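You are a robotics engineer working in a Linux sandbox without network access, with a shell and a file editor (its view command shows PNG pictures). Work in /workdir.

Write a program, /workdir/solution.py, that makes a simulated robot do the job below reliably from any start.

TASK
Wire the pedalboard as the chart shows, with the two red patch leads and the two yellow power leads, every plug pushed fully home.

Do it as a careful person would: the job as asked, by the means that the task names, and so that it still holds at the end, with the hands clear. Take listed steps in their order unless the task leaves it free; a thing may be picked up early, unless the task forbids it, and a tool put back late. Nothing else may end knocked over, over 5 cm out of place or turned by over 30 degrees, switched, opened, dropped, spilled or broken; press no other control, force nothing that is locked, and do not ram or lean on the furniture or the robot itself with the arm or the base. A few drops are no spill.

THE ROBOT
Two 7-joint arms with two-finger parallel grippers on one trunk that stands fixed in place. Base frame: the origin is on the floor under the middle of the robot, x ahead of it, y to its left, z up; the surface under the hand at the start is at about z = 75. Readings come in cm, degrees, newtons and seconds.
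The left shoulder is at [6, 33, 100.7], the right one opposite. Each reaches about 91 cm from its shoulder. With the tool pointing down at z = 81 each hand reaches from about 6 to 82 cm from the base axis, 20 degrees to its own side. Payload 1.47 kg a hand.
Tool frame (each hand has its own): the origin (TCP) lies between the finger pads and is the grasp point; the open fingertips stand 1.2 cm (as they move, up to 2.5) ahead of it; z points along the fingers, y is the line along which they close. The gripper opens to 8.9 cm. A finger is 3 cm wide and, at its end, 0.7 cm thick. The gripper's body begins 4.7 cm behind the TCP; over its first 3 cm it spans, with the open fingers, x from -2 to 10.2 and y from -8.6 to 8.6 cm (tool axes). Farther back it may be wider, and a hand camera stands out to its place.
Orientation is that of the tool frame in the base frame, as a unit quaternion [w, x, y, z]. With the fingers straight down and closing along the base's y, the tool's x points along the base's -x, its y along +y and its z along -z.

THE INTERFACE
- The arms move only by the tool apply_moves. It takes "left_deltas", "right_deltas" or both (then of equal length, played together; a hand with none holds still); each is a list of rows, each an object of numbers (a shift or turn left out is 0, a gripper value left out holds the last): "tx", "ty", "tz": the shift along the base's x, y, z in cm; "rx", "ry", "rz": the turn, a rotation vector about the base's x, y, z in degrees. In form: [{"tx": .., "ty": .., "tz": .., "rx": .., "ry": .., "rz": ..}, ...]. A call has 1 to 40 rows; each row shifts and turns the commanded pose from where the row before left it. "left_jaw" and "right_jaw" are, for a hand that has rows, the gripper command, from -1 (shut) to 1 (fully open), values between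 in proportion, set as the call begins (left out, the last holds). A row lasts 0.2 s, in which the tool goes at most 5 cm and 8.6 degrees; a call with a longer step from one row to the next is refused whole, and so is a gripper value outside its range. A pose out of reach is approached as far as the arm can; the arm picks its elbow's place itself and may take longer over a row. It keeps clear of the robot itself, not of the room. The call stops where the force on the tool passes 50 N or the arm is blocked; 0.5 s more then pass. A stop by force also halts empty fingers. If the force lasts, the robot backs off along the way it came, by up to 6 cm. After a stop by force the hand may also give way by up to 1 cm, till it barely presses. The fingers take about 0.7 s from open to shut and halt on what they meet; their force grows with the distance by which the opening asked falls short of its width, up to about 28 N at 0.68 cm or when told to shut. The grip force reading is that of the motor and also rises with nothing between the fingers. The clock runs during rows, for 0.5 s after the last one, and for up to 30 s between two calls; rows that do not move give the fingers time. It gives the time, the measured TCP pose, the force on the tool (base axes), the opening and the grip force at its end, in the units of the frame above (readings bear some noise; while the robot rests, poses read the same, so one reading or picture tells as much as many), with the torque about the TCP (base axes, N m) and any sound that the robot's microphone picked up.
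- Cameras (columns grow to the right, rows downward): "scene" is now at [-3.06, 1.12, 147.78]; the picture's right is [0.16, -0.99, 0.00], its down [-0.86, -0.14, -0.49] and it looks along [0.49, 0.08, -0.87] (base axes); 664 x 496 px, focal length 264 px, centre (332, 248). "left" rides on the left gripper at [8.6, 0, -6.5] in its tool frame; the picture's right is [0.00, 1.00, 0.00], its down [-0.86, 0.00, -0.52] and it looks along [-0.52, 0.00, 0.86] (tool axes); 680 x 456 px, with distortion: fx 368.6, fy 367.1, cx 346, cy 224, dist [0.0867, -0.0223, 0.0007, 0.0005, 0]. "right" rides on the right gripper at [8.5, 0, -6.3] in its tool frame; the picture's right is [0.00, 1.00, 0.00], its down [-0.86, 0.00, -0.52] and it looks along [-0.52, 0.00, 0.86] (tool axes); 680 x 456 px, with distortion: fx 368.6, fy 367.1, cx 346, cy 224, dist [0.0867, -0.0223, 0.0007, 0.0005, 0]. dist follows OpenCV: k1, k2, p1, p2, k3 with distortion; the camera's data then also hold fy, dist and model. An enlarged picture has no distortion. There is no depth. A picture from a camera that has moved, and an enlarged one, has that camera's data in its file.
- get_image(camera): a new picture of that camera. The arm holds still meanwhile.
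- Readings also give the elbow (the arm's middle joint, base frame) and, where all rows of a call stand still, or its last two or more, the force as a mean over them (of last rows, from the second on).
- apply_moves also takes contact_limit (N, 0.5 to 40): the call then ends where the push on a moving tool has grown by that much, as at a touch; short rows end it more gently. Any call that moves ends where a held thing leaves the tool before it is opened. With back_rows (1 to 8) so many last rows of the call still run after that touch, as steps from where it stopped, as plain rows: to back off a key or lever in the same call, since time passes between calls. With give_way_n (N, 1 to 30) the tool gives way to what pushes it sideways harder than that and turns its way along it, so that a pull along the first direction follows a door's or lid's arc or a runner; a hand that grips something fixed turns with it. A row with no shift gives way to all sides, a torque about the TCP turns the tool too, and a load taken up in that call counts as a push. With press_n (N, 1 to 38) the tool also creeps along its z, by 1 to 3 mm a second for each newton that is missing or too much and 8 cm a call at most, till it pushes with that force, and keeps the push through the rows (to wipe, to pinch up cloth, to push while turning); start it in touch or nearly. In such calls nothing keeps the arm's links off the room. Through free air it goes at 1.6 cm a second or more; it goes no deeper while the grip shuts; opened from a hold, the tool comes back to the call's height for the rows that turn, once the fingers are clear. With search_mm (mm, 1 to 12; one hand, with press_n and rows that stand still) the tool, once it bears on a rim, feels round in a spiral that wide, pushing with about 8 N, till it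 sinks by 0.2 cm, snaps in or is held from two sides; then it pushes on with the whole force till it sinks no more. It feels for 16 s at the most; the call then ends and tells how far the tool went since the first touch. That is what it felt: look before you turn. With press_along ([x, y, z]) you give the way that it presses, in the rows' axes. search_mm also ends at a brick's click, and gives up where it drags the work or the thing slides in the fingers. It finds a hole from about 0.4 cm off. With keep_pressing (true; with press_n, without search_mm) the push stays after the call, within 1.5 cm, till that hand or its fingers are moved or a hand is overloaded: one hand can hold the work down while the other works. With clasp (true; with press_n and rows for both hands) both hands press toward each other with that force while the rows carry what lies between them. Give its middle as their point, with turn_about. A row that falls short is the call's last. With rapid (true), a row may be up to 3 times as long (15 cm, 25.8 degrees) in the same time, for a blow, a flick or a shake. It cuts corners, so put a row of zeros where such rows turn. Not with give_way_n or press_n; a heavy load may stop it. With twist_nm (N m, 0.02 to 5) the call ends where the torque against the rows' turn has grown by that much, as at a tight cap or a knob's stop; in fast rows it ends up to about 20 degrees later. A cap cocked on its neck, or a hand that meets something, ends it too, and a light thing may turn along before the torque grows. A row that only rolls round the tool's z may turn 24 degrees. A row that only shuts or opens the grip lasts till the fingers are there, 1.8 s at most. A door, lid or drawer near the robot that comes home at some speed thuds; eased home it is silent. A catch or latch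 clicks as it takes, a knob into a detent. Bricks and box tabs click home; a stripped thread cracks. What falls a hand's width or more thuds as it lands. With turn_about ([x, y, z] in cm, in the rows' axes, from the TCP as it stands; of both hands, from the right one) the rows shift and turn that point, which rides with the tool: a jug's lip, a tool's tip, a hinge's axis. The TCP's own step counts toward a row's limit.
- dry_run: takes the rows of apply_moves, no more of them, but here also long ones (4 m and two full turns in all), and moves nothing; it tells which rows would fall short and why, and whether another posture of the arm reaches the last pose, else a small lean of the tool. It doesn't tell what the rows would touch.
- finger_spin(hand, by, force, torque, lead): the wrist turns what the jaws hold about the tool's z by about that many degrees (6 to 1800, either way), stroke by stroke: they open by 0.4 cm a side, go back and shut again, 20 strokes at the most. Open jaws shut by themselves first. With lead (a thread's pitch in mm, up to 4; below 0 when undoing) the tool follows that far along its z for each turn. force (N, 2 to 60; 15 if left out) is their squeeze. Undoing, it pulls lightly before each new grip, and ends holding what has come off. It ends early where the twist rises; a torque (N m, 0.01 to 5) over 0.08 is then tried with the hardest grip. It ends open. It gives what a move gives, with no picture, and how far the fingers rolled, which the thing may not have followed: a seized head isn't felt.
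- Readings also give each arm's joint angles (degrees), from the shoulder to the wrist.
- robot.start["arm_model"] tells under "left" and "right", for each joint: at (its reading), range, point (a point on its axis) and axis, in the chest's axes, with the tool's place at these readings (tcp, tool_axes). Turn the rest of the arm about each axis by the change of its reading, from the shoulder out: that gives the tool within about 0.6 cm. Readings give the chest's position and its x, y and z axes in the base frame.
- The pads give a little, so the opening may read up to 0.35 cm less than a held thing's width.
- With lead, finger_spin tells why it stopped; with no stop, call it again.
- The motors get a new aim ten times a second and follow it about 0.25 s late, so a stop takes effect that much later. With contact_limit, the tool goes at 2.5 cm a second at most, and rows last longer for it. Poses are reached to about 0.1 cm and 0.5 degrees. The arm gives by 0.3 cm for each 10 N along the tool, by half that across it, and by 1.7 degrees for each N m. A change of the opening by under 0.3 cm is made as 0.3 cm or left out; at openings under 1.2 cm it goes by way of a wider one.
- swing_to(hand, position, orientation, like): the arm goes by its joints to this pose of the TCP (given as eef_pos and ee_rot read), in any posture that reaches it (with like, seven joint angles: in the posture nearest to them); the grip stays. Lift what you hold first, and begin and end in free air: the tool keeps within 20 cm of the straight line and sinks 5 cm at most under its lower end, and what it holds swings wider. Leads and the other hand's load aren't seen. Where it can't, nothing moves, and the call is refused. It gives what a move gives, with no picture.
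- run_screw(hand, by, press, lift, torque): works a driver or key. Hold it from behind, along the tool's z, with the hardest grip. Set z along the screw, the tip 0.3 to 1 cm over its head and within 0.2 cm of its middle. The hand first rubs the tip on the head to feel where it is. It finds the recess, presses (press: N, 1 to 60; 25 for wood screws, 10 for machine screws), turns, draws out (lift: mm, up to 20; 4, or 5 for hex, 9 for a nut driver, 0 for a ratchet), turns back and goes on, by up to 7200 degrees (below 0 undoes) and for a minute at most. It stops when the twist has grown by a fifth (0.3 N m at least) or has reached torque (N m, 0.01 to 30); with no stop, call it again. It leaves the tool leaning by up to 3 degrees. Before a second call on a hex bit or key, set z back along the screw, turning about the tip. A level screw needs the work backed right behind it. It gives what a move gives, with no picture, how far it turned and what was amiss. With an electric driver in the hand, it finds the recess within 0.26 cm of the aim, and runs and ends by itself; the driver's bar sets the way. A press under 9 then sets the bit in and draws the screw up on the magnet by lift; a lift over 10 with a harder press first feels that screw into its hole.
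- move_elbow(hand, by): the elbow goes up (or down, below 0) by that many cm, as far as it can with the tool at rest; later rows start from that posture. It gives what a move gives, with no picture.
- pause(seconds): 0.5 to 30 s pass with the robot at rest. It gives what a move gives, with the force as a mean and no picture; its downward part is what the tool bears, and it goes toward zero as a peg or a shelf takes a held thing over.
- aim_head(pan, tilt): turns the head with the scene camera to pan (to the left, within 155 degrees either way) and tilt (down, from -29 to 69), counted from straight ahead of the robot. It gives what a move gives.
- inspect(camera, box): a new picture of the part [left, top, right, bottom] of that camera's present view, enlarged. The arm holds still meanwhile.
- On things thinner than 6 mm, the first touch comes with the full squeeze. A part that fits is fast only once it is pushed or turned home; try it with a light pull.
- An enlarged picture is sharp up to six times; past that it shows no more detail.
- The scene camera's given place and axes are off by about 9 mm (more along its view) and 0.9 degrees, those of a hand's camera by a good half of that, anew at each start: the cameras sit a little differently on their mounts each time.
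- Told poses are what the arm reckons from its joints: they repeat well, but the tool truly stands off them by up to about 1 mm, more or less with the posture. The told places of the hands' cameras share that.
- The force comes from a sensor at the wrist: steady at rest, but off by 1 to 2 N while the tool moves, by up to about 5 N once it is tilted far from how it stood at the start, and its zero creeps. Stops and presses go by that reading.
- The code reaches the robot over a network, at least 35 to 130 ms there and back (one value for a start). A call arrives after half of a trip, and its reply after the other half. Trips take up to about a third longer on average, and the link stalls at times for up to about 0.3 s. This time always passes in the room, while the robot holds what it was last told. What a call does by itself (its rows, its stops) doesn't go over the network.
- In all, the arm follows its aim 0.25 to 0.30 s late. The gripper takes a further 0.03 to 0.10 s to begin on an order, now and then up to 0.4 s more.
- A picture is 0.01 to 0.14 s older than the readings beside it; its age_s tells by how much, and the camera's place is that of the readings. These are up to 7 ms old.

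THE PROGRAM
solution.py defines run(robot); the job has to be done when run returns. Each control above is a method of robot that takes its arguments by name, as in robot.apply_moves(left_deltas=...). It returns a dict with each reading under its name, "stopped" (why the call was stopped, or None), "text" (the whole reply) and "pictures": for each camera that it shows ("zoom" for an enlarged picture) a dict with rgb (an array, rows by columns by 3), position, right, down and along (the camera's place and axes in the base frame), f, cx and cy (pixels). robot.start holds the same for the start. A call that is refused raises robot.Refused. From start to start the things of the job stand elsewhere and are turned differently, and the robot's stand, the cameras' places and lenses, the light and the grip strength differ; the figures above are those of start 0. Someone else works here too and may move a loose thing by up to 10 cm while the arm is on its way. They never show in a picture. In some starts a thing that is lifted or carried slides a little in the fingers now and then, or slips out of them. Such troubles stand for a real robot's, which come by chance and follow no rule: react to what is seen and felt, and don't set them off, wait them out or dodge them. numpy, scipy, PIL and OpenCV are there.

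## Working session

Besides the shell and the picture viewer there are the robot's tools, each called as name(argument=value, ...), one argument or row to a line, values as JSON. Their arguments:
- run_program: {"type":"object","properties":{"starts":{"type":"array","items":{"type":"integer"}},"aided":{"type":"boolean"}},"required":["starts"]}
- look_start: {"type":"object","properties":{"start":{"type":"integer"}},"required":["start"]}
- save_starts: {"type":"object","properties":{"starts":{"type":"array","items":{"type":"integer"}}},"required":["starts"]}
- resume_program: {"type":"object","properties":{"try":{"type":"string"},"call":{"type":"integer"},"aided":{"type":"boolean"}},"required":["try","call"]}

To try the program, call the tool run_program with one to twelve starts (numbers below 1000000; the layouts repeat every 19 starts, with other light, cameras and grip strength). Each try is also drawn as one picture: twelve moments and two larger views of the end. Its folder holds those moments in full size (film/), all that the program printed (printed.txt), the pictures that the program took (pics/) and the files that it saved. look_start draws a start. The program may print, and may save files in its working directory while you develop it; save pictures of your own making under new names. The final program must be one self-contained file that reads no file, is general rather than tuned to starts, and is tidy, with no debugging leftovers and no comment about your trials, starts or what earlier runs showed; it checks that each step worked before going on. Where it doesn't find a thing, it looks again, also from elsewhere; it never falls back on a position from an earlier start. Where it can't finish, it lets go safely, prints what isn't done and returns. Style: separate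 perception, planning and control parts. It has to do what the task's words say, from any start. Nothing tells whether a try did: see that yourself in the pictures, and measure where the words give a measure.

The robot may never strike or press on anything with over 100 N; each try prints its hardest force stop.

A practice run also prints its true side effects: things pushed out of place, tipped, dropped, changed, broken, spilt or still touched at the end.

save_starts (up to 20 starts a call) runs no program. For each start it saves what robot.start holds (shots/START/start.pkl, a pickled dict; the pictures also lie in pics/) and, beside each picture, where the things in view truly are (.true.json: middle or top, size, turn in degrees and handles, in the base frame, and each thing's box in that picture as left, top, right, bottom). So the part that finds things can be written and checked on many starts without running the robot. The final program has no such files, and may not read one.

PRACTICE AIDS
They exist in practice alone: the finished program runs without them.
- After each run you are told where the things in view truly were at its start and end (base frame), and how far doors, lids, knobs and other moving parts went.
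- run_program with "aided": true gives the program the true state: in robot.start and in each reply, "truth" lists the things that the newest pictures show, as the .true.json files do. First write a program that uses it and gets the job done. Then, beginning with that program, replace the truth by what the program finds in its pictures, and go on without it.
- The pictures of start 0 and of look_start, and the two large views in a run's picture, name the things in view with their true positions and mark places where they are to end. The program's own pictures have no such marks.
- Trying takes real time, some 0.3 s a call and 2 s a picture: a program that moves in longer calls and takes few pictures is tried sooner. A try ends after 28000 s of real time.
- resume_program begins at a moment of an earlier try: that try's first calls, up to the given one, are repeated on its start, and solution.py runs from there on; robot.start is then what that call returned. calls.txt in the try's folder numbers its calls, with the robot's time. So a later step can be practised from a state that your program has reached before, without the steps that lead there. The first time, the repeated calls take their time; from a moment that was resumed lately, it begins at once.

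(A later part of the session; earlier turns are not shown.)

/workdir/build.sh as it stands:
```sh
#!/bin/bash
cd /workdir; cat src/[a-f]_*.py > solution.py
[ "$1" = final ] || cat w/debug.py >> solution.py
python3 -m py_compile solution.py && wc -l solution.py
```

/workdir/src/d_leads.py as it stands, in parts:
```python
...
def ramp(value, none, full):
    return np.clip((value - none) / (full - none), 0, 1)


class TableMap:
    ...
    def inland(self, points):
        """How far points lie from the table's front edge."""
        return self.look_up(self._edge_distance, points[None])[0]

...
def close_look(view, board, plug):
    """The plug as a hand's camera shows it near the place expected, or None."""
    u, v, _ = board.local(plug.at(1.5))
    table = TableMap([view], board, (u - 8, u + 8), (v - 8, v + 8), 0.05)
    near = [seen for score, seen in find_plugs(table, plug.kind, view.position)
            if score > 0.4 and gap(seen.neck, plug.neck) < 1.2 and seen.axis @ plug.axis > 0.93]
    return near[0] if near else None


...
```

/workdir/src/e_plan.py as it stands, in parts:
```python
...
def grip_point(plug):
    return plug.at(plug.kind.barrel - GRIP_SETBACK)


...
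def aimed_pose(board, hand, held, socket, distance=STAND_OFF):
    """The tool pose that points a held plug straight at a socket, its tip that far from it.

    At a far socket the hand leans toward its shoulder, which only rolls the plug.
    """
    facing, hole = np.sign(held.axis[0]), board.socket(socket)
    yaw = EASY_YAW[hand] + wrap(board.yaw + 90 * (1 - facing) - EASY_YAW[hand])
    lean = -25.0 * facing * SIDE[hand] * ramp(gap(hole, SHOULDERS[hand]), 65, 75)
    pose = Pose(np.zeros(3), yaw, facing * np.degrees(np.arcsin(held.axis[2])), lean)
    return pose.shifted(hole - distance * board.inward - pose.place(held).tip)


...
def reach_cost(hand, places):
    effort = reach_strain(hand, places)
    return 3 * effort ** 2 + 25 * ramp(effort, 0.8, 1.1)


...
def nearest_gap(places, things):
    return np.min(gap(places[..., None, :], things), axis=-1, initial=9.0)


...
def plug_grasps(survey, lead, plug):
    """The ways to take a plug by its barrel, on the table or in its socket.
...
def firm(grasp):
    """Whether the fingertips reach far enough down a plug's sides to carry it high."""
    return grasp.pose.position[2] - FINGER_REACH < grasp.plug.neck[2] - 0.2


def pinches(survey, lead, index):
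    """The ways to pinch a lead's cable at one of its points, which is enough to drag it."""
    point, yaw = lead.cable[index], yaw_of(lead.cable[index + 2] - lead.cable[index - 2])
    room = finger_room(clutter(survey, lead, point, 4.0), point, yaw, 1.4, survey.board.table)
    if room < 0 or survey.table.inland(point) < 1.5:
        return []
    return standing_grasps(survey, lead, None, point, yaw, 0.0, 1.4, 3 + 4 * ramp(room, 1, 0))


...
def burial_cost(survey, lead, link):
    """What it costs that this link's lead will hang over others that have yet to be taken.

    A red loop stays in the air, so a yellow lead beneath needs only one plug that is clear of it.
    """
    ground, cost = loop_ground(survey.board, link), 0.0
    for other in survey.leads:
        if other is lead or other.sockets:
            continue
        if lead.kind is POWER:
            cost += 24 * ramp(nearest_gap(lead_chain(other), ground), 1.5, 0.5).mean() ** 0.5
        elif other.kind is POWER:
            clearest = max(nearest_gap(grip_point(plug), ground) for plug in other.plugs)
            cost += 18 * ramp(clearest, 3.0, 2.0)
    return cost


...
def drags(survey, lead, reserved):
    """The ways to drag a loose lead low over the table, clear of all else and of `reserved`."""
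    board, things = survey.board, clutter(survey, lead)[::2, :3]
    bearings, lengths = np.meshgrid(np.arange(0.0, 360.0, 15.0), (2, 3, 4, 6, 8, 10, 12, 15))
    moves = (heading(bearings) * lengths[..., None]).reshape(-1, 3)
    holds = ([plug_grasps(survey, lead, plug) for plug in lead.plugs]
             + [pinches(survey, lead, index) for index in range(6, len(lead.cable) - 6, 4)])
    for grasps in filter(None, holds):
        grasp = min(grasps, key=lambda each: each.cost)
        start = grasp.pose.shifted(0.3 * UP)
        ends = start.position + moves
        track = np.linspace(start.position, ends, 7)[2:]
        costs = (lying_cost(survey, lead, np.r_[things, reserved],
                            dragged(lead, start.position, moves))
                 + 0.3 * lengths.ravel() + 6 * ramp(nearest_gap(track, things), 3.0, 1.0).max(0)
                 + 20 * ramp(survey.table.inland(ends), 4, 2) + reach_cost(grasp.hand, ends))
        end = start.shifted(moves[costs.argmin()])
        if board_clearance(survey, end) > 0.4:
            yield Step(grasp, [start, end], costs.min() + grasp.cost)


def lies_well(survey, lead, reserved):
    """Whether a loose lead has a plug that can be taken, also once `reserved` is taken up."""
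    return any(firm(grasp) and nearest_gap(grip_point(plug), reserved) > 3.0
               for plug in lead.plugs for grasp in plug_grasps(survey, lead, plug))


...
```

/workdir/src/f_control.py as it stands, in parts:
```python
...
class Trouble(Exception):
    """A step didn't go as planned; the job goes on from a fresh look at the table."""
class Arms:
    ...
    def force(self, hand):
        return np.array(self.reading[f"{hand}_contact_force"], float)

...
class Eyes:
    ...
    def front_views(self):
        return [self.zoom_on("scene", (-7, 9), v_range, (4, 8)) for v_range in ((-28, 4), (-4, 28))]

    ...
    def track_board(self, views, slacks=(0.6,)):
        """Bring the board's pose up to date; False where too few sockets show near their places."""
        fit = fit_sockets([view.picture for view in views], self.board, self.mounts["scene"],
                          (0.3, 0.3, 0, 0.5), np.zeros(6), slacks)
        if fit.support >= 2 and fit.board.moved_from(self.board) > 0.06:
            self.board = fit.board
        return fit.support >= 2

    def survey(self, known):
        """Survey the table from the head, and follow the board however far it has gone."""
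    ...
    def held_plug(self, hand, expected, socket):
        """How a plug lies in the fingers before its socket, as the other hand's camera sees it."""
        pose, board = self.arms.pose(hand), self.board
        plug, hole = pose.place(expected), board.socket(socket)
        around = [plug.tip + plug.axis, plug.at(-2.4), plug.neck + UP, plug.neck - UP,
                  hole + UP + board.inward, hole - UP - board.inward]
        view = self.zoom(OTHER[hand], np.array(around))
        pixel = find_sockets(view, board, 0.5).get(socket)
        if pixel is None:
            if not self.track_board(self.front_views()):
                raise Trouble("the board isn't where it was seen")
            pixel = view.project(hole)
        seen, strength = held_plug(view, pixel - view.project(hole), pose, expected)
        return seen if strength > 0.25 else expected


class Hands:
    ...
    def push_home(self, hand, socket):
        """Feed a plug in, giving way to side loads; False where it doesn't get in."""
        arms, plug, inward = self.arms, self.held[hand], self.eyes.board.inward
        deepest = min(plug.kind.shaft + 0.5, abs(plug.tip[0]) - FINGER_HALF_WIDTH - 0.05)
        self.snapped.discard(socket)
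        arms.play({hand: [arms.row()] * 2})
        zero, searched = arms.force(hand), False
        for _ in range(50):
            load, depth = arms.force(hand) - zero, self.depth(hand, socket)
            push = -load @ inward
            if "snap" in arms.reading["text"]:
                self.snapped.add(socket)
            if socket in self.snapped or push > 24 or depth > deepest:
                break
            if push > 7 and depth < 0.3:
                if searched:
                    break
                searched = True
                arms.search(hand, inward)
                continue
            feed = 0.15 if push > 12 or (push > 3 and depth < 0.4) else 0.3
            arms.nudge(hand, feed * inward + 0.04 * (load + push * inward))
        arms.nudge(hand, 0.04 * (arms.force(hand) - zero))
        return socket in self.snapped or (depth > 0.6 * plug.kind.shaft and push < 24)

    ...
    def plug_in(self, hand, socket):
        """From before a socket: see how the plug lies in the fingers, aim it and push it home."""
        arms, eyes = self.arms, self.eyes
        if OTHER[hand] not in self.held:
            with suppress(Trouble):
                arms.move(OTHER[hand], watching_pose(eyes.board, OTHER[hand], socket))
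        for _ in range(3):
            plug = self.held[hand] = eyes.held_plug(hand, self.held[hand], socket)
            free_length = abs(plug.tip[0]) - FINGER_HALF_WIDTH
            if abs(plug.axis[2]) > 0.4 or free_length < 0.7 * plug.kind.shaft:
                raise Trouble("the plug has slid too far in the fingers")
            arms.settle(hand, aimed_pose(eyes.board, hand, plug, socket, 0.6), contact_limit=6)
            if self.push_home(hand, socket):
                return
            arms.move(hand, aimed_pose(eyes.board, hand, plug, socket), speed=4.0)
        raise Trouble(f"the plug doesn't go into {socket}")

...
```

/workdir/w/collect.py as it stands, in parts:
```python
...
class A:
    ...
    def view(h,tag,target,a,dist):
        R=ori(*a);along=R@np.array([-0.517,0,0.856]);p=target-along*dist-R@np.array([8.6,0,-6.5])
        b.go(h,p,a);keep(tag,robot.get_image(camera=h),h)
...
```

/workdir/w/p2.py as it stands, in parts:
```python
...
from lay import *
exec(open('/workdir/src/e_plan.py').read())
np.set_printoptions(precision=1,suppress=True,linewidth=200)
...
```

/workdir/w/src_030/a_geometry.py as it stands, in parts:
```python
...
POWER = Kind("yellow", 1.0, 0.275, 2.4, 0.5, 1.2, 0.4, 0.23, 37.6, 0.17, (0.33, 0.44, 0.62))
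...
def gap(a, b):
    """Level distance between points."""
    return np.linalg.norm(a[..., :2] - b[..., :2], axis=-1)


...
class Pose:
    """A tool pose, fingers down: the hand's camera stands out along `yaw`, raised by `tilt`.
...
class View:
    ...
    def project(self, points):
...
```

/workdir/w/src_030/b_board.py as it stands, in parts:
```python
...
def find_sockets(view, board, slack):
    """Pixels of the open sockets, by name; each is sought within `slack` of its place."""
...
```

View /workdir/w/t.png

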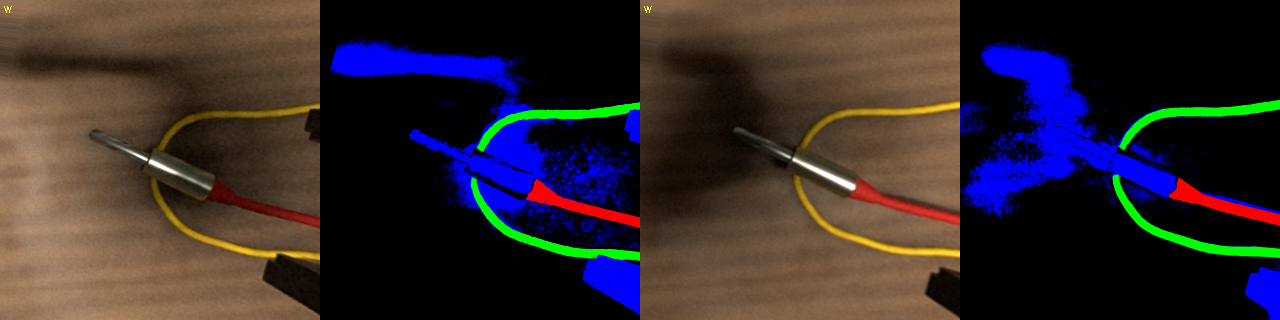

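```bash
cd /workdir && cp -r src w/src_032 && python3 - <<'E'
import re
def sub(f,a,b):
    s=open(f).read(); assert s.count(a)==1,(f,a,s.count(a)); open(f,'w').write(s.replace(a,b))
D,P,C='src/d_leads.py','src/e_plan.py','src/f_control.py'
sub(D,'''            if score > 0.4 and gap(seen.neck, plug.neck) < 1.2 and seen.axis @ plug.axis > 0.93]
    return near[0] if near else None''','''            if score > 0.4 and gap(seen.neck, plug.neck) < 2.2 and seen.axis @ plug.axis > 0.9]
    return min(near, key=lambda seen: gap(seen.neck, plug.neck), default=None)''')
sub(C,'''        pixel = find_sockets(view, board, 0.5).get(socket)
        if pixel is None:
            if not self.track_board(self.front_views()):
                raise Trouble("the board isn't where it was seen")
            pixel = view.project(hole)
''','''        pixel = find_sockets(view, board, 1.0).get(socket)
        if pixel is None:
            views, pixel = self.front_views(), view.project(hole)
            if not self.track_board(views):
                self.track_board(views, (7, 0.6))
''')
sub(C,"return seen if strength > 0.25 else expected","return seen if strength > 0.32 else expected")
sub(C,'''        zero, searched = arms.force(hand), False
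''','''        zero, searched, hardest = arms.force(hand), False, 0.0
''')
sub(C,'''            push = -load @ inward
            if "snap"''','''            push = -load @ inward
            hardest = max(hardest, push)
            if "snap"''')
sub(C,"(depth > 0.6 * plug.kind.shaft and push < 24)","(depth > 0.6 * plug.kind.shaft and 4 < hardest < 24)")
sub(C,"abs(plug.axis[2]) > 0.4 or","abs(plug.axis[2]) > 0.45 or")
sub(P,'''    At a far socket the hand leans toward its shoulder, which only rolls the plug.
''','''    At a far socket the hand leans toward its shoulder, which only rolls the plug. Its camera dips
    no further than keeps it off the knobs.
''')
sub(P,'''    pose = Pose(np.zeros(3), yaw, facing * np.degrees(np.arcsin(held.axis[2])), lean)
''','''    pose = Pose(np.zeros(3), yaw, max(facing * np.degrees(np.arcsin(held.axis[2])), -12.0), lean)
''')
sub(P,'''    A red loop stays in the air, so a yellow lead beneath needs only one plug that is clear of it.
    """''','''    A red loop stays in the air, so it does no harm to a yellow lead that keeps a plug free.
    """''')
sub(P,'''        elif other.kind is POWER:
            clearest = max(nearest_gap(grip_point(plug), ground) for plug in other.plugs)
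            cost += 18 * ramp(clearest, 3.0, 2.0)
''','''        if other.kind is POWER:
            plugs = free_plugs(survey, other) or other.plugs
            cost += 18 * ramp(max(nearest_gap(grip_point(plug), ground) for plug in plugs), 3, 2)
''')
sub(P,'''def pinches(survey''','''def free_plugs(survey, lead):
    return [plug for plug in lead.plugs if any(map(firm, plug_grasps(survey, lead, plug)))]


def pinches(survey''')
sub(P,'''    return any(firm(grasp) and nearest_gap(grip_point(plug), reserved) > 3.0
               for plug in lead.plugs for grasp in plug_grasps(survey, lead, plug))
''','''    return any(nearest_gap(grip_point(plug), reserved) > 3.0 for plug in free_plugs(survey, lead))
''')
sub(P,'''                 + 20 * ramp(survey.table.inland(ends), 4, 2) + reach_cost(grasp.hand, ends))
''','''                 + 20 * ramp(survey.table.inland(ends), 4 if grasp.plug else 11, 2)
                 + reach_cost(grasp.hand, ends))
''')
sub(P,'''    """The ways to drag a loose lead low over the table, clear of all else and of `reserved`."""
''','''    """The ways to drag a loose lead low over the table, clear of all else and of `reserved`.

    A lead that is held by its cable may spring open, so that is done well off the table's edge.
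    """
''')
E
grep -n "strength\|s 0\.[0-3]" runs/03[0-2]*/log.txt | cut -c1-150 | head -20; python3 w/p2.py runs/032_start229/sv07.pkl runs/032_start229/sv08.pkl runs/032_start231/sv07.pkl runs/032_start232/sv07.pkl runs/032_start230/sv06.pkl runs/032_start230/sv07.pkl runs/032_start238/sv07.pkl; python3 w/roll.py
```

```text
runs/032_start240/log.txt:35:  held 2 s 0.30 dtip [ 0.96 -0.62] pitch -7.5 off [2. 3.] w 1.33 truth-prior [-3.24 -0.   -0.14] tilt 90 yaw 0
runs/032_start241/log.txt:62:  held 6 s 0.39 dtip [0.24 1.04] pitch 17.0 off [  7. -14.] w 0.97 truth-prior [-0.08  0.05  0.02] tilt 107 yaw 28
32_start229/sv07.pkl 1.7 0.5 y(11,-6,-98)>choruL @(19,3) r-100/2.4 c18.8 | y(11,-6,-98)>choruLB @(19,3) r80/2.4 c21.9 | y(11,-6,-98)>choruL @(19,11) l-100/2.4 c22.8
32_start229/sv08.pkl 1.6 0.1 ypinch(18,8)>TOW(17,3) l-81/1.4 c11.0 | ypinch(18,10)>TOW(16,5) l-122/1.4 c11.1 | ypinch(17,7)>TOW(17,-1) l-54/1.4 c11.2
32_start231/sv07.pkl 1.6 0.5 ypinch(13,-13)>TOW(16,-25) l-147/1.4 c10.5 | ypinch(12,-12)>TOW(15,-23) l-126/1.4 c10.5 | ypinch(18,-11)>TOW(14,-26) l-72/1.4 c10.5
32_start232/sv07.pkl 1.6 0.5 ypinch(11,-9)>TOW(14,-20) l-98/1.4 c11.3 | ypinch(11,-11)>TOW(13,-20) l-90/1.4 c11.9 | ypinch(11,-12)>TOW(13,-24) l-63/1.4 c12.0
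32_start230/sv06.pkl 1.6 0.4 y(19,-6,-101)^>TOW(21,-6) l-100/2.4 c17.5 | y(18,1,89)^>TOW(20,2) l-89/2.4 c20.3 | ypinch(19,12)>TOW(17,10) l-3/1.4 c22.5
32_start230/sv07.pkl 1.6 0.5 y(21,-5,-102)>choru @(19,7) l-101/2.1 c16.9 | y(21,-5,-102)>choru @(19,-1) r-101/2.1 c20.9 | y(21,-5,-102)>choruB @(19,7) l79/2.1 c21.0
32_start238/sv07.pkl 1.6 0.4 y(16,-6,91)>delay @(20,-16) r95/2.4 c0.9 | y(22,-6,89)>delay @(20,-8) l94/2.4 c1.6 | y(16,-6,91)>delay @(20,-8) l95/2.4 c3.7
0 R2(11,-5,74)@-17r c1 | Y1(16,6,91)r c3 | Y2(14,23,-88)l c3 | R1(10,14,-92)@29l c0
1 R1(10,14,-101)^@29l c2 | y(10,-2,-96)>TOW(11,-6) c9.5 | R2(10,-15,116)@-21r c10 | Y2(11,-5,-96)rL c18 | Y1(22,-6,89)l c3
2 R1(11,7,-104)@29l c0 | R2(10,-14,106)@-21r c4 | y(19,-6,-96)^>TOW(21,-6) c16.5 | Y2(21,-6,-96)l c14 | Y1(18,1,88)r c0
3 R1(9,15,-103)@29l c0 | y(11,3,73)>TOW(11,6) c13.4 | R2(12,-17,72)@-21r c5 | Y1(11,6,73)lL c2 | Y2(21,2,-78)r c1
4 R1(12,15,-83)@29l c1 | y(11,4,89)>TOW(10,6) c12.5 | R2(10,-12,96)^@-21r c5 | Y1(10,5,89)lL c3 | Y2(15,7,-82)l c0
5 R1(13,14,-83)@34l c3 | R2(11,-11,70)^@-21r c16 | Y1(16,-4,116)r c2 | Y2(18,11,-87)l c1
6 R1(10,7,-96)@34l c3 | R2(9,-19,108)@-21r c7 | Y1(18,-2,76)r c2 | Y2(16,7,-126)lL c2
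7 R1(6,12,-100)@-4l c3 | R2(10,-12,104)@-21r c10 | Y1(16,-11,75)r c0 | Y2(22,4,-98)r c3
8 R1(9,17,-99)@29l c8 | R2(11,-20,91)@-17r c11 | Y1(15,-7,88)r c0 | Y2(21,13,-115)rL c6
9 R2(9,-3,95)@-21r c6 | Y1(10,-12,112)r c3 | Y2(15,19,-65)l c3 | R1(9,15,-98)@29l c1
10 R1(12,16,-93)^@29l c3 | y(14,4,-119)>TOW(19,7) c6.0 | R2(13,-12,93)@-17r c13 | Y1(16,-6,91)r c1 | Y2(19,8,-119)lL c5
11 R2(12,-4,76)@-21r c3 | Y1(22,3,57)l c5 | R1(11,13,-100)@34l c6 | Y2(13,20,-117)l c0
12 y(14,4,87)>TOW(18,4) c10.0 | R2(10,-8,84)^@-17r c8 | Y1(18,4,87)lL c6 | R1(10,15,-89)@34l c11 | Y2(12,21,-59)l c0
13 R1(11,18,-68)@29l c9 | y(14,3,106)>TOW(20,3) c10.7 | R2(12,-9,72)^@-21r c6 | Y1(20,3,106)lL c5 | Y2(16,18,-81)l c0
14 R2(9,-9,89)@-17r c5 | Y1(8,-16,105)r c5 | Y2(13,7,-108)l c3 | R1(8,17,-107)@29l c1
15 R1(10,11,-76)@34l c3 | R2(9,-11,105)@-17r c8 | Y1(14,-16,89)r c0 | Y2(20,12,-75)r c3
16 R1(11,8,-86)@34l c6 | y(17,-4,87)>TOW(19,-3) c7.4 | R2(11,-15,104)^@-17r c9 | Y1(19,-4,87)lL c3 | Y2(18,15,-92)l c1
17 R1(11,16,-87)@29l c1 | R2(11,-6,90)@-17r c5 | Y1(18,-2,99)r c0 | Y2(18,9,-85)l c0
18 R2(9,-5,117)@-17r c2 | R1(9,15,-107)@34l c3 | Y1(16,-14,97)r c0 | Y2(15,6,-95)l c0
```

```bash
cd /workdir && ./build.sh
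```

```text
2131 solution.py
```

run_program(
  starts=[229,230,237,247,248,249,253,258,261,262,264,265],
  aided=true,
)

```text
start 229: the program ran to its end; ended at 773 s after 373 calls; force stops 0; side effects: none; picture: runs/033_start229/film.png
truly, at the start (base frame, cm): red patch lead middle [52.5, 12.6, 75.4]; jack plug middle [53.3, 2.9, 75.7], turned 167.0 degrees; jack plug middle [47.5, 4.3, 75.7], turned 167.0 degrees; red patch lead middle [52.2, -27.6, 75.4]; jack plug middle [45.9, -20.2, 75.7], turned 22.0 degrees; jack plug middle [51.4, -18.0, 75.7], turned 23.0 degrees; yellow power lead middle [46.5, 0.1, 75.2]; power plug middle [53.1, -10.4, 75.5], turned 176.0 degrees; power plug middle [47.1, -10.0, 75.5], turned 176.0 degrees; yellow power lead middle [37.1, -23.8, 75.2]; power plug middle [35.2, -12.1, 75.5], turned -6.0 degrees; power plug middle [41.2, -12.7, 75.5], turned -6.0 degrees; pedalboard middle [63.8, -7.7, 79.7], turned -91.0 degrees; purple key switch middle [50.7, -52.8, 76.5], turned -180.0 degrees
truly, at the end (base frame, cm): red patch lead middle [48.2, 4.9, 79.5]; jack plug middle [57.4, 7.2, 80.4], turned -91.0 degrees; jack plug middle [57.3, 2.4, 80.4], turned -91.0 degrees; red patch lead middle [48.9, -6.2, 79.1]; jack plug middle [57.1, -10.0, 80.4], turned -92.0 degrees; jack plug middle [57.2, -5.2, 80.4], turned -91.0 degrees; yellow power lead middle [48.6, -16.0, 78.1]; power plug middle [55.9, -30.0, 80.4], turned -91.0 degrees; yellow power lead middle [45.6, -19.6, 77.4]; power plug middle [56.3, -13.8, 80.4], turned -91.0 degrees; power plug middle [56.0, -26.2, 80.4], turned -91.0 degrees; purple key switch middle [50.7, -52.8, 76.5], turned -180.0 degrees; blue key switch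 middle [54.9, -57.2, 76.5], turned 0.0 degrees; switch rack middle [54.9, -55.0, 75.5], turned -90.0 degrees; orange key switch middle [59.1, -52.8, 76.5], turned -90.0 degrees

start 230: the program ran to its end; ended at 586 s after 310 calls; force stops 0; side effects: pedal power a on the floor; pedal power b on the floor; pedal power a on the floor; picture: runs/033_start230/film.png
truly, at the start (base frame, cm): red patch lead middle [41.2, 9.7, 75.4]; jack plug middle [42.3, 0.1, 75.7], turned 169.0 degrees; jack plug middle [36.4, 1.3, 75.7], turned 169.0 degrees; red patch lead middle [42.3, -23.0, 75.4]; jack plug middle [36.8, -15.0, 75.7], turned 16.0 degrees; jack plug middle [42.6, -13.4, 75.7], turned 16.0 degrees; yellow power lead middle [27.5, 1.1, 75.2]; power plug middle [28.6, -10.3, 75.5], turned 177.0 degrees; power plug middle [22.6, -10.0, 75.5], turned 177.0 degrees; yellow power lead middle [26.9, -12.3, 75.3]; power plug middle [23.4, -0.8, 75.5], turned -2.0 degrees; power plug middle [29.4, -1.0, 75.5], turned -2.0 degrees; pedalboard middle [53.7, -2.6, 79.7], turned -89.0 degrees; purple key switch middle [40.7, -47.8, 76.5], turned -180.0 degrees; orange key switch middle [49.1, -47.8, 76.5], turned -90.0 degrees; switch rack middle [44.9, -50.0, 75.5], turned -90.0 degrees
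truly, at the end (base frame, cm): red patch lead middle [37.6, 9.5, 79.5]; jack plug middle [46.7, 12.0, 80.4], turned -89.0 degrees; jack plug middle [46.8, 7.2, 80.4], turned -89.0 degrees; red patch lead middle [38.7, -1.8, 79.2]; jack plug middle [47.1, -5.2, 80.4], turned -89.0 degrees; jack plug middle [47.0, -0.4, 80.4], turned -88.0 degrees; yellow power lead middle [29.5, 23.0, 0.2]; power plug middle [30.2, 13.8, 0.8], turned 15.0 degrees; power plug middle [29.4, 10.3, 0.6], turned -16.0 degrees; yellow power lead middle [11.4, -21.3, 3.7]; power plug middle [22.2, -31.3, 0.5], turned 67.0 degrees; power plug middle [19.9, -8.9, 5.1], turned 134.0 degrees; purple key switch middle [40.7, -47.8, 76.5], turned -180.0 degrees; blue key switch middle [44.9, -52.2, 76.5], turned 0.0 degrees; switch rack middle [44.9, -50.0, 75.5], turned -90.0 degrees; orange key switch middle [49.1, -47.8, 76.5], turned -90.0 degrees
Not done: no lead joins chorus DC and supply 9V
Not done: no lead joins delay DC and supply 12V

start 237: the program ran to its end; ended at 838 s after 384 calls; force stops 0; side effects: none; picture: runs/033_start237/film.png
truly, at the start (base frame, cm): red patch lead middle [53.9, 19.2, 75.4]; jack plug middle [55.8, 9.8, 75.7], turned 173.0 degrees; jack plug middle [49.8, 10.5, 75.7], turned 173.0 degrees; red patch lead middle [53.4, -11.6, 75.4]; jack plug middle [49.7, -2.7, 75.7], turned 4.0 degrees; jack plug middle [55.7, -2.3, 75.7], turned 4.0 degrees; yellow power lead middle [37.1, 24.1, 75.2]; power plug middle [45.0, 15.3, 75.5], turned -153.0 degrees; power plug middle [39.7, 12.5, 75.5], turned -153.0 degrees; yellow power lead middle [48.9, -24.7, 75.2]; power plug middle [42.4, -14.8, 75.5], turned 18.0 degrees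; power plug middle [48.1, -12.9, 75.5], turned 18.0 degrees; pedalboard middle [65.3, -2.6, 79.7], turned -91.0 degrees
truly, at the end (base frame, cm): red patch lead middle [49.6, 9.9, 79.5]; jack plug middle [58.8, 12.3, 80.4], turned -91.0 degrees; jack plug middle [58.7, 7.4, 80.4], turned -91.0 degrees; red patch lead middle [50.4, -1.4, 78.9]; jack plug middle [58.6, -4.9, 80.4], turned -91.0 degrees; jack plug middle [58.7, -0.2, 80.4], turned -90.0 degrees; yellow power lead middle [49.9, -10.5, 77.9]; power plug middle [57.9, 3.6, 80.4], turned -90.0 degrees; power plug middle [57.5, -24.9, 80.4], turned -91.0 degrees; yellow power lead middle [47.3, -14.8, 77.1]; power plug middle [57.8, -8.8, 80.4], turned -91.0 degrees; power plug middle [57.5, -21.1, 80.4], turned -91.0 degrees; purple key switch middle [55.7, -42.8, 76.5], turned -180.0 degrees; blue key switch middle [59.9, -47.2, 76.5], turned 0.0 degrees; switch rack middle [59.9, -45.0, 75.5], turned -90.0 degrees

start 247: the program ran to its end; ended at 937 s after 415 calls; force stops 0; side effects: none; picture: runs/033_start247/film.png
truly, at the start (base frame, cm): red patch lead middle [37.6, 11.5, 75.4]; jack plug middle [41.1, 2.5, 75.7], turned -177.0 degrees; jack plug middle [35.1, 2.1, 75.7], turned -177.0 degrees; red patch lead middle [36.2, -21.4, 75.4]; jack plug middle [35.4, -11.8, 75.7], turned -13.0 degrees; jack plug middle [41.3, -13.1, 75.7], turned -13.0 degrees; yellow power lead middle [26.6, 23.4, 75.2]; power plug middle [31.1, 12.5, 75.5], turned -172.0 degrees; power plug middle [25.2, 11.7, 75.5], turned -172.0 degrees; yellow power lead middle [27.3, -14.0, 75.2]; power plug middle [23.8, -2.7, 75.5], turned 3.0 degrees; power plug middle [29.8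, -2.4, 75.5], turned 3.0 degrees; pedalboard middle [52.0, -8.0, 79.7], turned -86.0 degrees; purple key switch middle [40.7, -47.8, 76.5], turned -180.0 degrees; orange key switch middle [49.1, -47.8, 76.5], turned -90.0 degrees; switch rack middle [44.9, -50.0, 75.5], turned -90.0 degrees
truly, at the end (base frame, cm): red patch lead middle [35.4, 3.3, 79.6]; jack plug middle [44.4, 6.4, 80.4], turned -86.0 degrees; jack plug middle [44.7, 1.6, 80.4], turned -86.0 degrees; red patch lead middle [36.2, -8.9, 79.5]; jack plug middle [45.1, -6.0, 80.4], turned -87.0 degrees; jack plug middle [45.5, -10.8, 80.4], turned -86.0 degrees; yellow power lead middle [37.5, -16.9, 77.6]; power plug middle [44.2, -2.2, 80.4], turned -86.0 degrees; power plug middle [46.0, -30.8, 80.5], turned -88.0 degrees; yellow power lead middle [36.5, -22.1, 77.7]; power plug middle [45.0, -14.6, 80.4], turned -86.0 degrees; power plug middle [45.8, -27.0, 80.4], turned -87.0 degrees; purple key switch middle [40.7, -47.8, 76.5], turned -180.0 degrees; blue key switch middle [44.9, -52.2, 76.5], turned 0.0 degrees; switch rack middle [44.9, -50.0, 75.5], turned -90.0 degrees; orange key switch middle [49.1, -47.8, 76.5], turned -90.0 degrees

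start 248: the program ran to its end; ended at 773 s after 359 calls; force stops 0; side effects: none; picture: runs/033_start248/film.png
truly, at the start (base frame, cm): red patch lead middle [52.5, 12.6, 75.4]; jack plug middle [53.3, 2.9, 75.7], turned 167.0 degrees; jack plug middle [47.5, 4.3, 75.7], turned 167.0 degrees; red patch lead middle [52.2, -27.6, 75.4]; jack plug middle [45.9, -20.2, 75.7], turned 22.0 degrees; jack plug middle [51.4, -18.0, 75.7], turned 23.0 degrees; yellow power lead middle [46.5, 0.1, 75.2]; power plug middle [53.1, -10.4, 75.5], turned 176.0 degrees; power plug middle [47.1, -10.0, 75.5], turned 176.0 degrees; yellow power lead middle [37.1, -23.8, 75.2]; power plug middle [35.2, -12.1, 75.5], turned -6.0 degrees; power plug middle [41.2, -12.7, 75.5], turned -6.0 degrees; pedalboard middle [63.8, -7.7, 79.7], turned -91.0 degrees; purple key switch middle [50.7, -52.8, 76.5], turned -180.0 degrees
truly, at the end (base frame, cm): red patch lead middle [48.3, 4.9, 79.5]; jack plug middle [57.5, 7.2, 80.4], turned -92.0 degrees; jack plug middle [57.3, 2.4, 80.4], turned -91.0 degrees; red patch lead middle [48.0, -7.3, 79.3]; jack plug middle [57.2, -5.2, 80.4], turned -91.0 degrees; jack plug middle [57.1, -10.0, 80.4], turned -91.0 degrees; yellow power lead middle [48.7, -15.9, 78.3]; power plug middle [56.6, -1.4, 80.4], turned -91.0 degrees; power plug middle [55.9, -30.0, 80.4], turned -92.0 degrees; yellow power lead middle [45.6, -19.5, 77.4]; power plug middle [56.3, -13.8, 80.4], turned -91.0 degrees; power plug middle [56.0, -26.2, 80.4], turned -91.0 degrees; purple key switch middle [50.7, -52.8, 76.5], turned -180.0 degrees; blue key switch middle [54.9, -57.2, 76.5], turned 0.0 degrees; switch rack middle [54.9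, -55.0, 75.5], turned -90.0 degrees; orange key switch middle [59.1, -52.8, 76.5], turned -90.0 degrees

start 249: the program ran to its end; ended at 840 s after 391 calls; force stops 0; side effects: none; picture: runs/033_start249/film.png
truly, at the start (base frame, cm): red patch lead middle [41.2, 9.7, 75.4]; jack plug middle [42.3, 0.1, 75.7], turned 169.0 degrees; jack plug middle [36.4, 1.3, 75.7], turned 169.0 degrees; red patch lead middle [42.3, -23.0, 75.4]; jack plug middle [36.8, -15.0, 75.7], turned 16.0 degrees; jack plug middle [42.6, -13.4, 75.7], turned 16.0 degrees; yellow power lead middle [27.5, 1.1, 75.2]; power plug middle [28.6, -10.3, 75.5], turned 177.0 degrees; power plug middle [22.6, -10.0, 75.5], turned 177.0 degrees; yellow power lead middle [26.9, -12.3, 75.3]; power plug middle [23.4, -0.8, 75.5], turned -2.0 degrees; power plug middle [29.4, -1.0, 75.5], turned -2.0 degrees; pedalboard middle [53.7, -2.6, 79.7], turned -89.0 degrees; purple key switch middle [40.7, -47.8, 76.5], turned -180.0 degrees; orange key switch middle [49.1, -47.8, 76.5], turned -90.0 degrees; wiring chart middle [75.8, 2.8, 88.3], turned -98.0 degrees
truly, at the end (base frame, cm): red patch lead middle [37.6, 9.4, 79.5]; jack plug middle [46.7, 12.0, 80.4], turned -89.0 degrees; jack plug middle [46.8, 7.2, 80.4], turned -89.0 degrees; red patch lead middle [38.8, -1.7, 79.1]; jack plug middle [47.1, -5.1, 80.4], turned -89.0 degrees; jack plug middle [47.0, -0.4, 80.4], turned -88.0 degrees; yellow power lead middle [39.0, -10.6, 77.4]; power plug middle [46.8, -25.2, 80.4], turned -89.0 degrees; yellow power lead middle [36.2, -15.5, 77.2]; power plug middle [46.4, -9.0, 80.4], turned -89.0 degrees; power plug middle [46.7, -21.4, 80.4], turned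 -89.0 degrees; purple key switch middle [40.7, -47.8, 76.5], turned -180.0 degrees; blue key switch middle [44.9, -52.2, 76.5], turned 0.0 degrees; switch rack middle [44.9, -50.0, 75.5], turned -90.0 degrees; orange key switch middle [49.1, -47.8, 76.5], turned -90.0 degrees; keypad case middle [45.9, -66.0, 76.7], turned -90.0 degrees

start 253: the program ran to its end; ended at 803 s after 366 calls; force stops 0; side effects: none; picture: runs/033_start253/film.png
truly, at the start (base frame, cm): red patch lead middle [39.9, 12.7, 75.4]; jack plug middle [42.2, 3.3, 75.7], turned 176.0 degrees; jack plug middle [36.2, 3.8, 75.7], turned 176.0 degrees; red patch lead middle [41.6, -25.8, 75.4]; jack plug middle [36.1, -17.8, 75.7], turned 17.0 degrees; jack plug middle [41.8, -16.1, 75.7], turned 17.0 degrees; yellow power lead middle [33.1, 16.0, 75.2]; power plug middle [29.1, 4.8, 75.5], turned 146.0 degrees; power plug middle [24.2, 8.2, 75.5], turned 146.0 degrees; yellow power lead middle [23.1, -12.8, 75.2]; power plug middle [23.2, -0.9, 75.5], turned -15.0 degrees; power plug middle [28.9, -2.5, 75.5], turned -15.0 degrees; pedalboard middle [52.3, -1.0, 79.7], turned -90.0 degrees; purple key switch middle [40.7, -47.8, 76.5], turned -180.0 degrees; orange key switch middle [49.1, -47.8, 76.5], turned -90.0 degrees; switch rack middle [44.9, -50.0, 75.5], turned -90.0 degrees
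truly, at the end (base frame, cm): red patch lead middle [37.3, 10.2, 79.0]; jack plug middle [45.5, 9.0, 80.4], turned -90.0 degrees; jack plug middle [45.5, 13.8, 80.4], turned -89.0 degrees; red patch lead middle [37.4, 0.2, 79.1]; jack plug middle [45.6, -3.4, 80.4], turned -90.0 degrees; jack plug middle [45.5, 1.4, 80.4], turned -89.0 degrees; yellow power lead middle [37.1, -9.1, 78.0]; power plug middle [44.8, 5.2, 80.4], turned -89.0 degrees; power plug middle [45.0, -23.4, 80.4], turned -90.0 degrees; yellow power lead middle [34.7, -14.0, 77.1]; power plug middle [44.9, -7.2, 80.4], turned -90.0 degrees; power plug middle [45.0, -19.6, 80.4], turned -90.0 degrees; purple key switch middle [40.7, -47.8, 76.5], turned -180.0 degrees; blue key switch middle [44.9, -52.2, 76.5], turned 0.0 degrees; switch rack middle [44.9, -50.0, 75.5], turned -90.0 degrees; orange key switch middle [49.1, -47.8, 76.5], turned -90.0 degrees

start 258: the program ran to its end; ended at 740 s after 348 calls; force stops 0; side effects: none; picture: runs/033_start258/film.png
truly, at the start (base frame, cm): red patch lead middle [42.5, 7.8, 75.4]; jack plug middle [45.2, -1.5, 75.7], turned 178.0 degrees; jack plug middle [39.2, -1.2, 75.7], turned 178.0 degrees; red patch lead middle [41.3, -23.0, 75.4]; jack plug middle [40.0, -13.4, 75.7], turned -11.0 degrees; jack plug middle [45.9, -14.6, 75.7], turned -11.0 degrees; yellow power lead middle [37.4, 18.9, 75.2]; power plug middle [36.6, 7.1, 75.5], turned 161.0 degrees; power plug middle [30.9, 9.0, 75.5], turned 161.0 degrees; yellow power lead middle [26.7, -20.2, 75.1]; power plug middle [29.5, -8.7, 75.5], turned -29.0 degrees; power plug middle [34.8, -11.6, 75.5], turned -29.0 degrees; pedalboard middle [57.7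, -9.7, 79.7], turned -84.0 degrees; purple key switch middle [45.7, -52.8, 76.5], turned -180.0 degrees; orange key switch middle [54.1, -52.8, 76.5], turned -90.0 degrees
truly, at the end (base frame, cm): red patch lead middle [41.8, 0.0, 79.1]; jack plug middle [50.1, -0.4, 80.4], turned -84.0 degrees; jack plug middle [49.6, 4.4, 80.4], turned -84.0 degrees; red patch lead middle [42.8, -9.9, 79.1]; jack plug middle [51.3, -12.7, 80.4], turned -85.0 degrees; jack plug middle [50.9, -8.0, 80.4], turned -84.0 degrees; yellow power lead middle [43.4, -19.2, 78.0]; power plug middle [49.8, -4.2, 80.4], turned -84.0 degrees; power plug middle [52.7, -32.7, 80.4], turned -84.0 degrees; yellow power lead middle [41.4, -23.8, 77.1]; power plug middle [51.0, -16.6, 80.4], turned -84.0 degrees; power plug middle [52.3, -28.9, 80.4], turned -84.0 degrees; purple key switch middle [45.7, -52.8, 76.5], turned -180.0 degrees; blue key switch middle [49.9, -57.2, 76.5], turned 0.0 degrees; switch rack middle [49.9, -55.0, 75.5], turned -90.0 degrees; orange key switch middle [54.1, -52.8, 76.5], turned -90.0 degrees

start 261: the program ran to its end; ended at 745 s after 345 calls; force stops 0; side effects: none; picture: runs/033_start261/film.png
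truly, at the start (base frame, cm): red patch lead middle [57.6, 33.2, 75.4]; jack plug middle [57.5, 23.6, 75.7], turned 161.0 degrees; jack plug middle [51.8, 25.5, 75.7], turned 161.0 degrees; red patch lead middle [54.8, -5.2, 75.5]; jack plug middle [52.1, 4.1, 75.7], turned -2.0 degrees; jack plug middle [58.0, 3.9, 75.7], turned -1.0 degrees; yellow power lead middle [47.6, 28.7, 75.2]; power plug middle [47.5, 16.9, 75.5], turned 165.0 degrees; power plug middle [41.7, 18.4, 75.5], turned 165.0 degrees; yellow power lead middle [52.7, -16.0, 75.2]; power plug middle [47.1, -5.6, 75.5], turned 14.0 degrees; power plug middle [52.9, -4.2, 75.5], turned 14.0 degrees; pedalboard middle [66.9, 10.6, 79.7], turned -90.0 degrees; purple key switch middle [55.7, -32.8, 76.5], turned -180.0 degrees; orange key switch middle [64.1, -32.8, 76.5], turned -90.0 degrees; switch rack middle [59.9, -35.0, 75.5], turned -90.0 degrees
truly, at the end (base frame, cm): red patch lead middle [52.2, 21.9, 78.9]; jack plug middle [60.3, 20.7, 80.4], turned -90.0 degrees; jack plug middle [60.3, 25.4, 80.4], turned -90.0 degrees; red patch lead middle [51.2, 10.9, 79.6]; jack plug middle [60.3, 13.0, 80.4], turned -90.0 degrees; jack plug middle [60.3, 8.2, 80.4], turned -90.0 degrees; yellow power lead middle [51.7, 2.7, 78.0]; power plug middle [59.6, 16.8, 80.4], turned -90.0 degrees; power plug middle [59.5, -11.8, 80.4], turned -90.0 degrees; yellow power lead middle [49.1, -1.7, 77.1]; power plug middle [59.5, 4.4, 80.4], turned -90.0 degrees; power plug middle [59.5, -8.0, 80.4], turned -90.0 degrees; purple key switch middle [55.7, -32.8, 76.5], turned -180.0 degrees; keypad case middle [60.9, -51.0, 76.7], turned -90.0 degrees; blue key switch middle [59.9, -37.2, 76.5], turned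 0.0 degrees

start 262: the program ran to its end; ended at 726 s after 336 calls; force stops 0; side effects: none; picture: runs/033_start262/film.png
truly, at the start (base frame, cm): red patch lead middle [45.2, 20.3, 75.4]; jack plug middle [50.9, 12.5, 75.7], turned -162.0 degrees; jack plug middle [45.2, 10.6, 75.7], turned -162.0 degrees; red patch lead middle [50.7, -14.2, 75.4]; jack plug middle [45.4, -6.1, 75.7], turned 15.0 degrees; jack plug middle [51.2, -4.5, 75.7], turned 15.0 degrees; yellow power lead middle [33.5, 23.7, 75.2]; power plug middle [40.1, 13.9, 75.5], turned -161.0 degrees; power plug middle [34.5, 11.9, 75.5], turned -161.0 degrees; yellow power lead middle [38.5, -24.5, 75.2]; power plug middle [35.7, -13.0, 75.5], turned -1.0 degrees; power plug middle [41.7, -13.1, 75.5], turned -1.0 degrees; pedalboard middle [61.7, 1.6, 79.7], turned -87.0 degrees
truly, at the end (base frame, cm): red patch lead middle [46.3, 12.1, 79.0]; jack plug middle [54.5, 11.3, 80.4], turned -88.0 degrees; jack plug middle [54.3, 16.1, 80.4], turned -87.0 degrees; red patch lead middle [45.9, 1.0, 79.5]; jack plug middle [54.9, 3.7, 80.4], turned -88.0 degrees; jack plug middle [55.1, -1.1, 80.4], turned -87.0 degrees; yellow power lead middle [46.8, -7.1, 78.0]; power plug middle [54.0, 7.5, 80.4], turned -87.0 degrees; power plug middle [55.3, -21.1, 80.4], turned -88.0 degrees; yellow power lead middle [44.4, -11.4, 77.1]; power plug middle [54.6, -4.9, 80.4], turned -88.0 degrees; power plug middle [55.0, -17.3, 80.4], turned -87.0 degrees; purple key switch middle [50.7, -42.8, 76.5], turned -180.0 degrees; blue key switch middle [54.9, -47.2, 76.5], turned 0.0 degrees; switch rack middle [54.9, -45.0, 75.5], turned -90.0 degrees; keypad case middle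 [55.9, -61.0, 76.7], turned -90.0 degrees

start 264: the program ran to its end; ended at 741 s after 350 calls; force stops 0; side effects: none; picture: runs/033_start264/film.png
truly, at the start (base frame, cm): red patch lead middle [43.6, 20.7, 75.4]; jack plug middle [46.8, 11.6, 75.7], turned -179.0 degrees; jack plug middle [40.8, 11.5, 75.7], turned -179.0 degrees; red patch lead middle [42.2, -14.4, 75.4]; jack plug middle [39.9, -5.0, 75.7], turned -4.0 degrees; jack plug middle [45.9, -5.5, 75.7], turned -4.0 degrees; yellow power lead middle [30.1, 17.9, 75.2]; power plug middle [34.1, 6.7, 75.5], turned -175.0 degrees; power plug middle [28.1, 6.2, 75.5], turned -175.0 degrees; yellow power lead middle [31.3, -14.4, 75.2]; power plug middle [27.5, -3.2, 75.5], turned 4.0 degrees; power plug middle [33.5, -2.8, 75.5], turned 4.0 degrees; pedalboard middle [57.5, -2.5, 79.7], turned -93.0 degrees; purple key switch middle [45.7, -42.8, 76.5], turned -180.0 degrees; orange key switch middle [54.1, -42.8, 76.5], turned -90.0 degrees; switch rack middle [49.9, -45.0, 75.5], turned -90.0 degrees
truly, at the end (base frame, cm): red patch lead middle [42.6, 10.7, 79.5]; jack plug middle [51.9, 12.6, 80.4], turned -94.0 degrees; jack plug middle [51.6, 7.8, 80.4], turned -93.0 degrees; red patch lead middle [41.9, -1.5, 79.5]; jack plug middle [51.1, 0.3, 80.4], turned -93.0 degrees; jack plug middle [50.9, -4.5, 80.4], turned -93.0 degrees; yellow power lead middle [42.0, -9.6, 78.0]; power plug middle [50.7, 4.1, 80.4], turned -93.0 degrees; power plug middle [49.0, -24.4, 80.4], turned -93.0 degrees; yellow power lead middle [39.3, -13.7, 77.1]; power plug middle [49.9, -8.3, 80.4], turned -93.0 degrees; power plug middle [49.2, -20.7, 80.4], turned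 -93.0 degrees; purple key switch middle [45.7, -42.8, 76.5], turned -180.0 degrees; blue key switch middle [49.9, -47.2, 76.5], turned 0.0 degrees; switch rack middle [49.9, -45.0, 75.5], turned -90.0 degrees; orange key switch middle [54.1, -42.8, 76.5], turned -90.0 degrees

start 265: the program ran to its end; ended at 751 s after 353 calls; force stops 0; side effects: none; picture: runs/033_start265/film.png
truly, at the start (base frame, cm): red patch lead middle [47.2, 23.9, 75.4]; jack plug middle [47.7, 14.3, 75.7], turned 165.0 degrees; jack plug middle [41.9, 15.8, 75.7], turned 165.0 degrees; red patch lead middle [48.7, -5.7, 75.4]; jack plug middle [41.9, 1.2, 75.7], turned 26.0 degrees; jack plug middle [47.3, 3.9, 75.7], turned 26.0 degrees; yellow power lead middle [33.7, 20.0, 75.2]; power plug middle [36.8, 8.6, 75.5], turned -180.0 degrees; power plug middle [30.8, 8.6, 75.5], turned -180.0 degrees; yellow power lead middle [34.7, -21.1, 75.2]; power plug middle [30.5, -10.0, 75.5], turned 6.0 degrees; power plug middle [36.5, -9.4, 75.5], turned 6.0 degrees; pedalboard middle [58.0, 4.1, 79.7], turned -88.0 degrees; purple key switch middle [45.7, -42.8, 76.5], turned -180.0 degrees; orange key switch middle [54.1, -42.8, 76.5], turned -90.0 degrees; switch rack middle [49.9, -45.0, 75.5], turned -90.0 degrees
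truly, at the end (base frame, cm): red patch lead middle [42.6, 14.8, 79.1]; jack plug middle [50.9, 13.9, 80.4], turned -89.0 degrees; jack plug middle [50.8, 18.6, 80.4], turned -87.0 degrees; red patch lead middle [42.2, 3.6, 79.5]; jack plug middle [51.2, 6.2, 80.4], turned -88.0 degrees; jack plug middle [51.4, 1.4, 80.4], turned -88.0 degrees; yellow power lead middle [43.0, -4.5, 78.0]; power plug middle [50.4, 10.0, 80.4], turned -88.0 degrees; power plug middle [51.4, -18.6, 80.4], turned -88.0 degrees; yellow power lead middle [40.7, -8.8, 77.1]; power plug middle [50.8, -2.4, 80.4], turned -88.0 degrees; power plug middle [51.2, -14.8, 80.4], turned -88.0 degrees; purple key switch middle [45.7, -42.8, 76.5], turned -180.0 degrees; blue key switch middle [49.9, -47.2, 76.5], turned 0.0 degrees; switch rack middle [49.9, -45.0, 75.5], turned -90.0 degrees; orange key switch middle [54.1, -42.8, 76.5], turned -90.0 degrees
```

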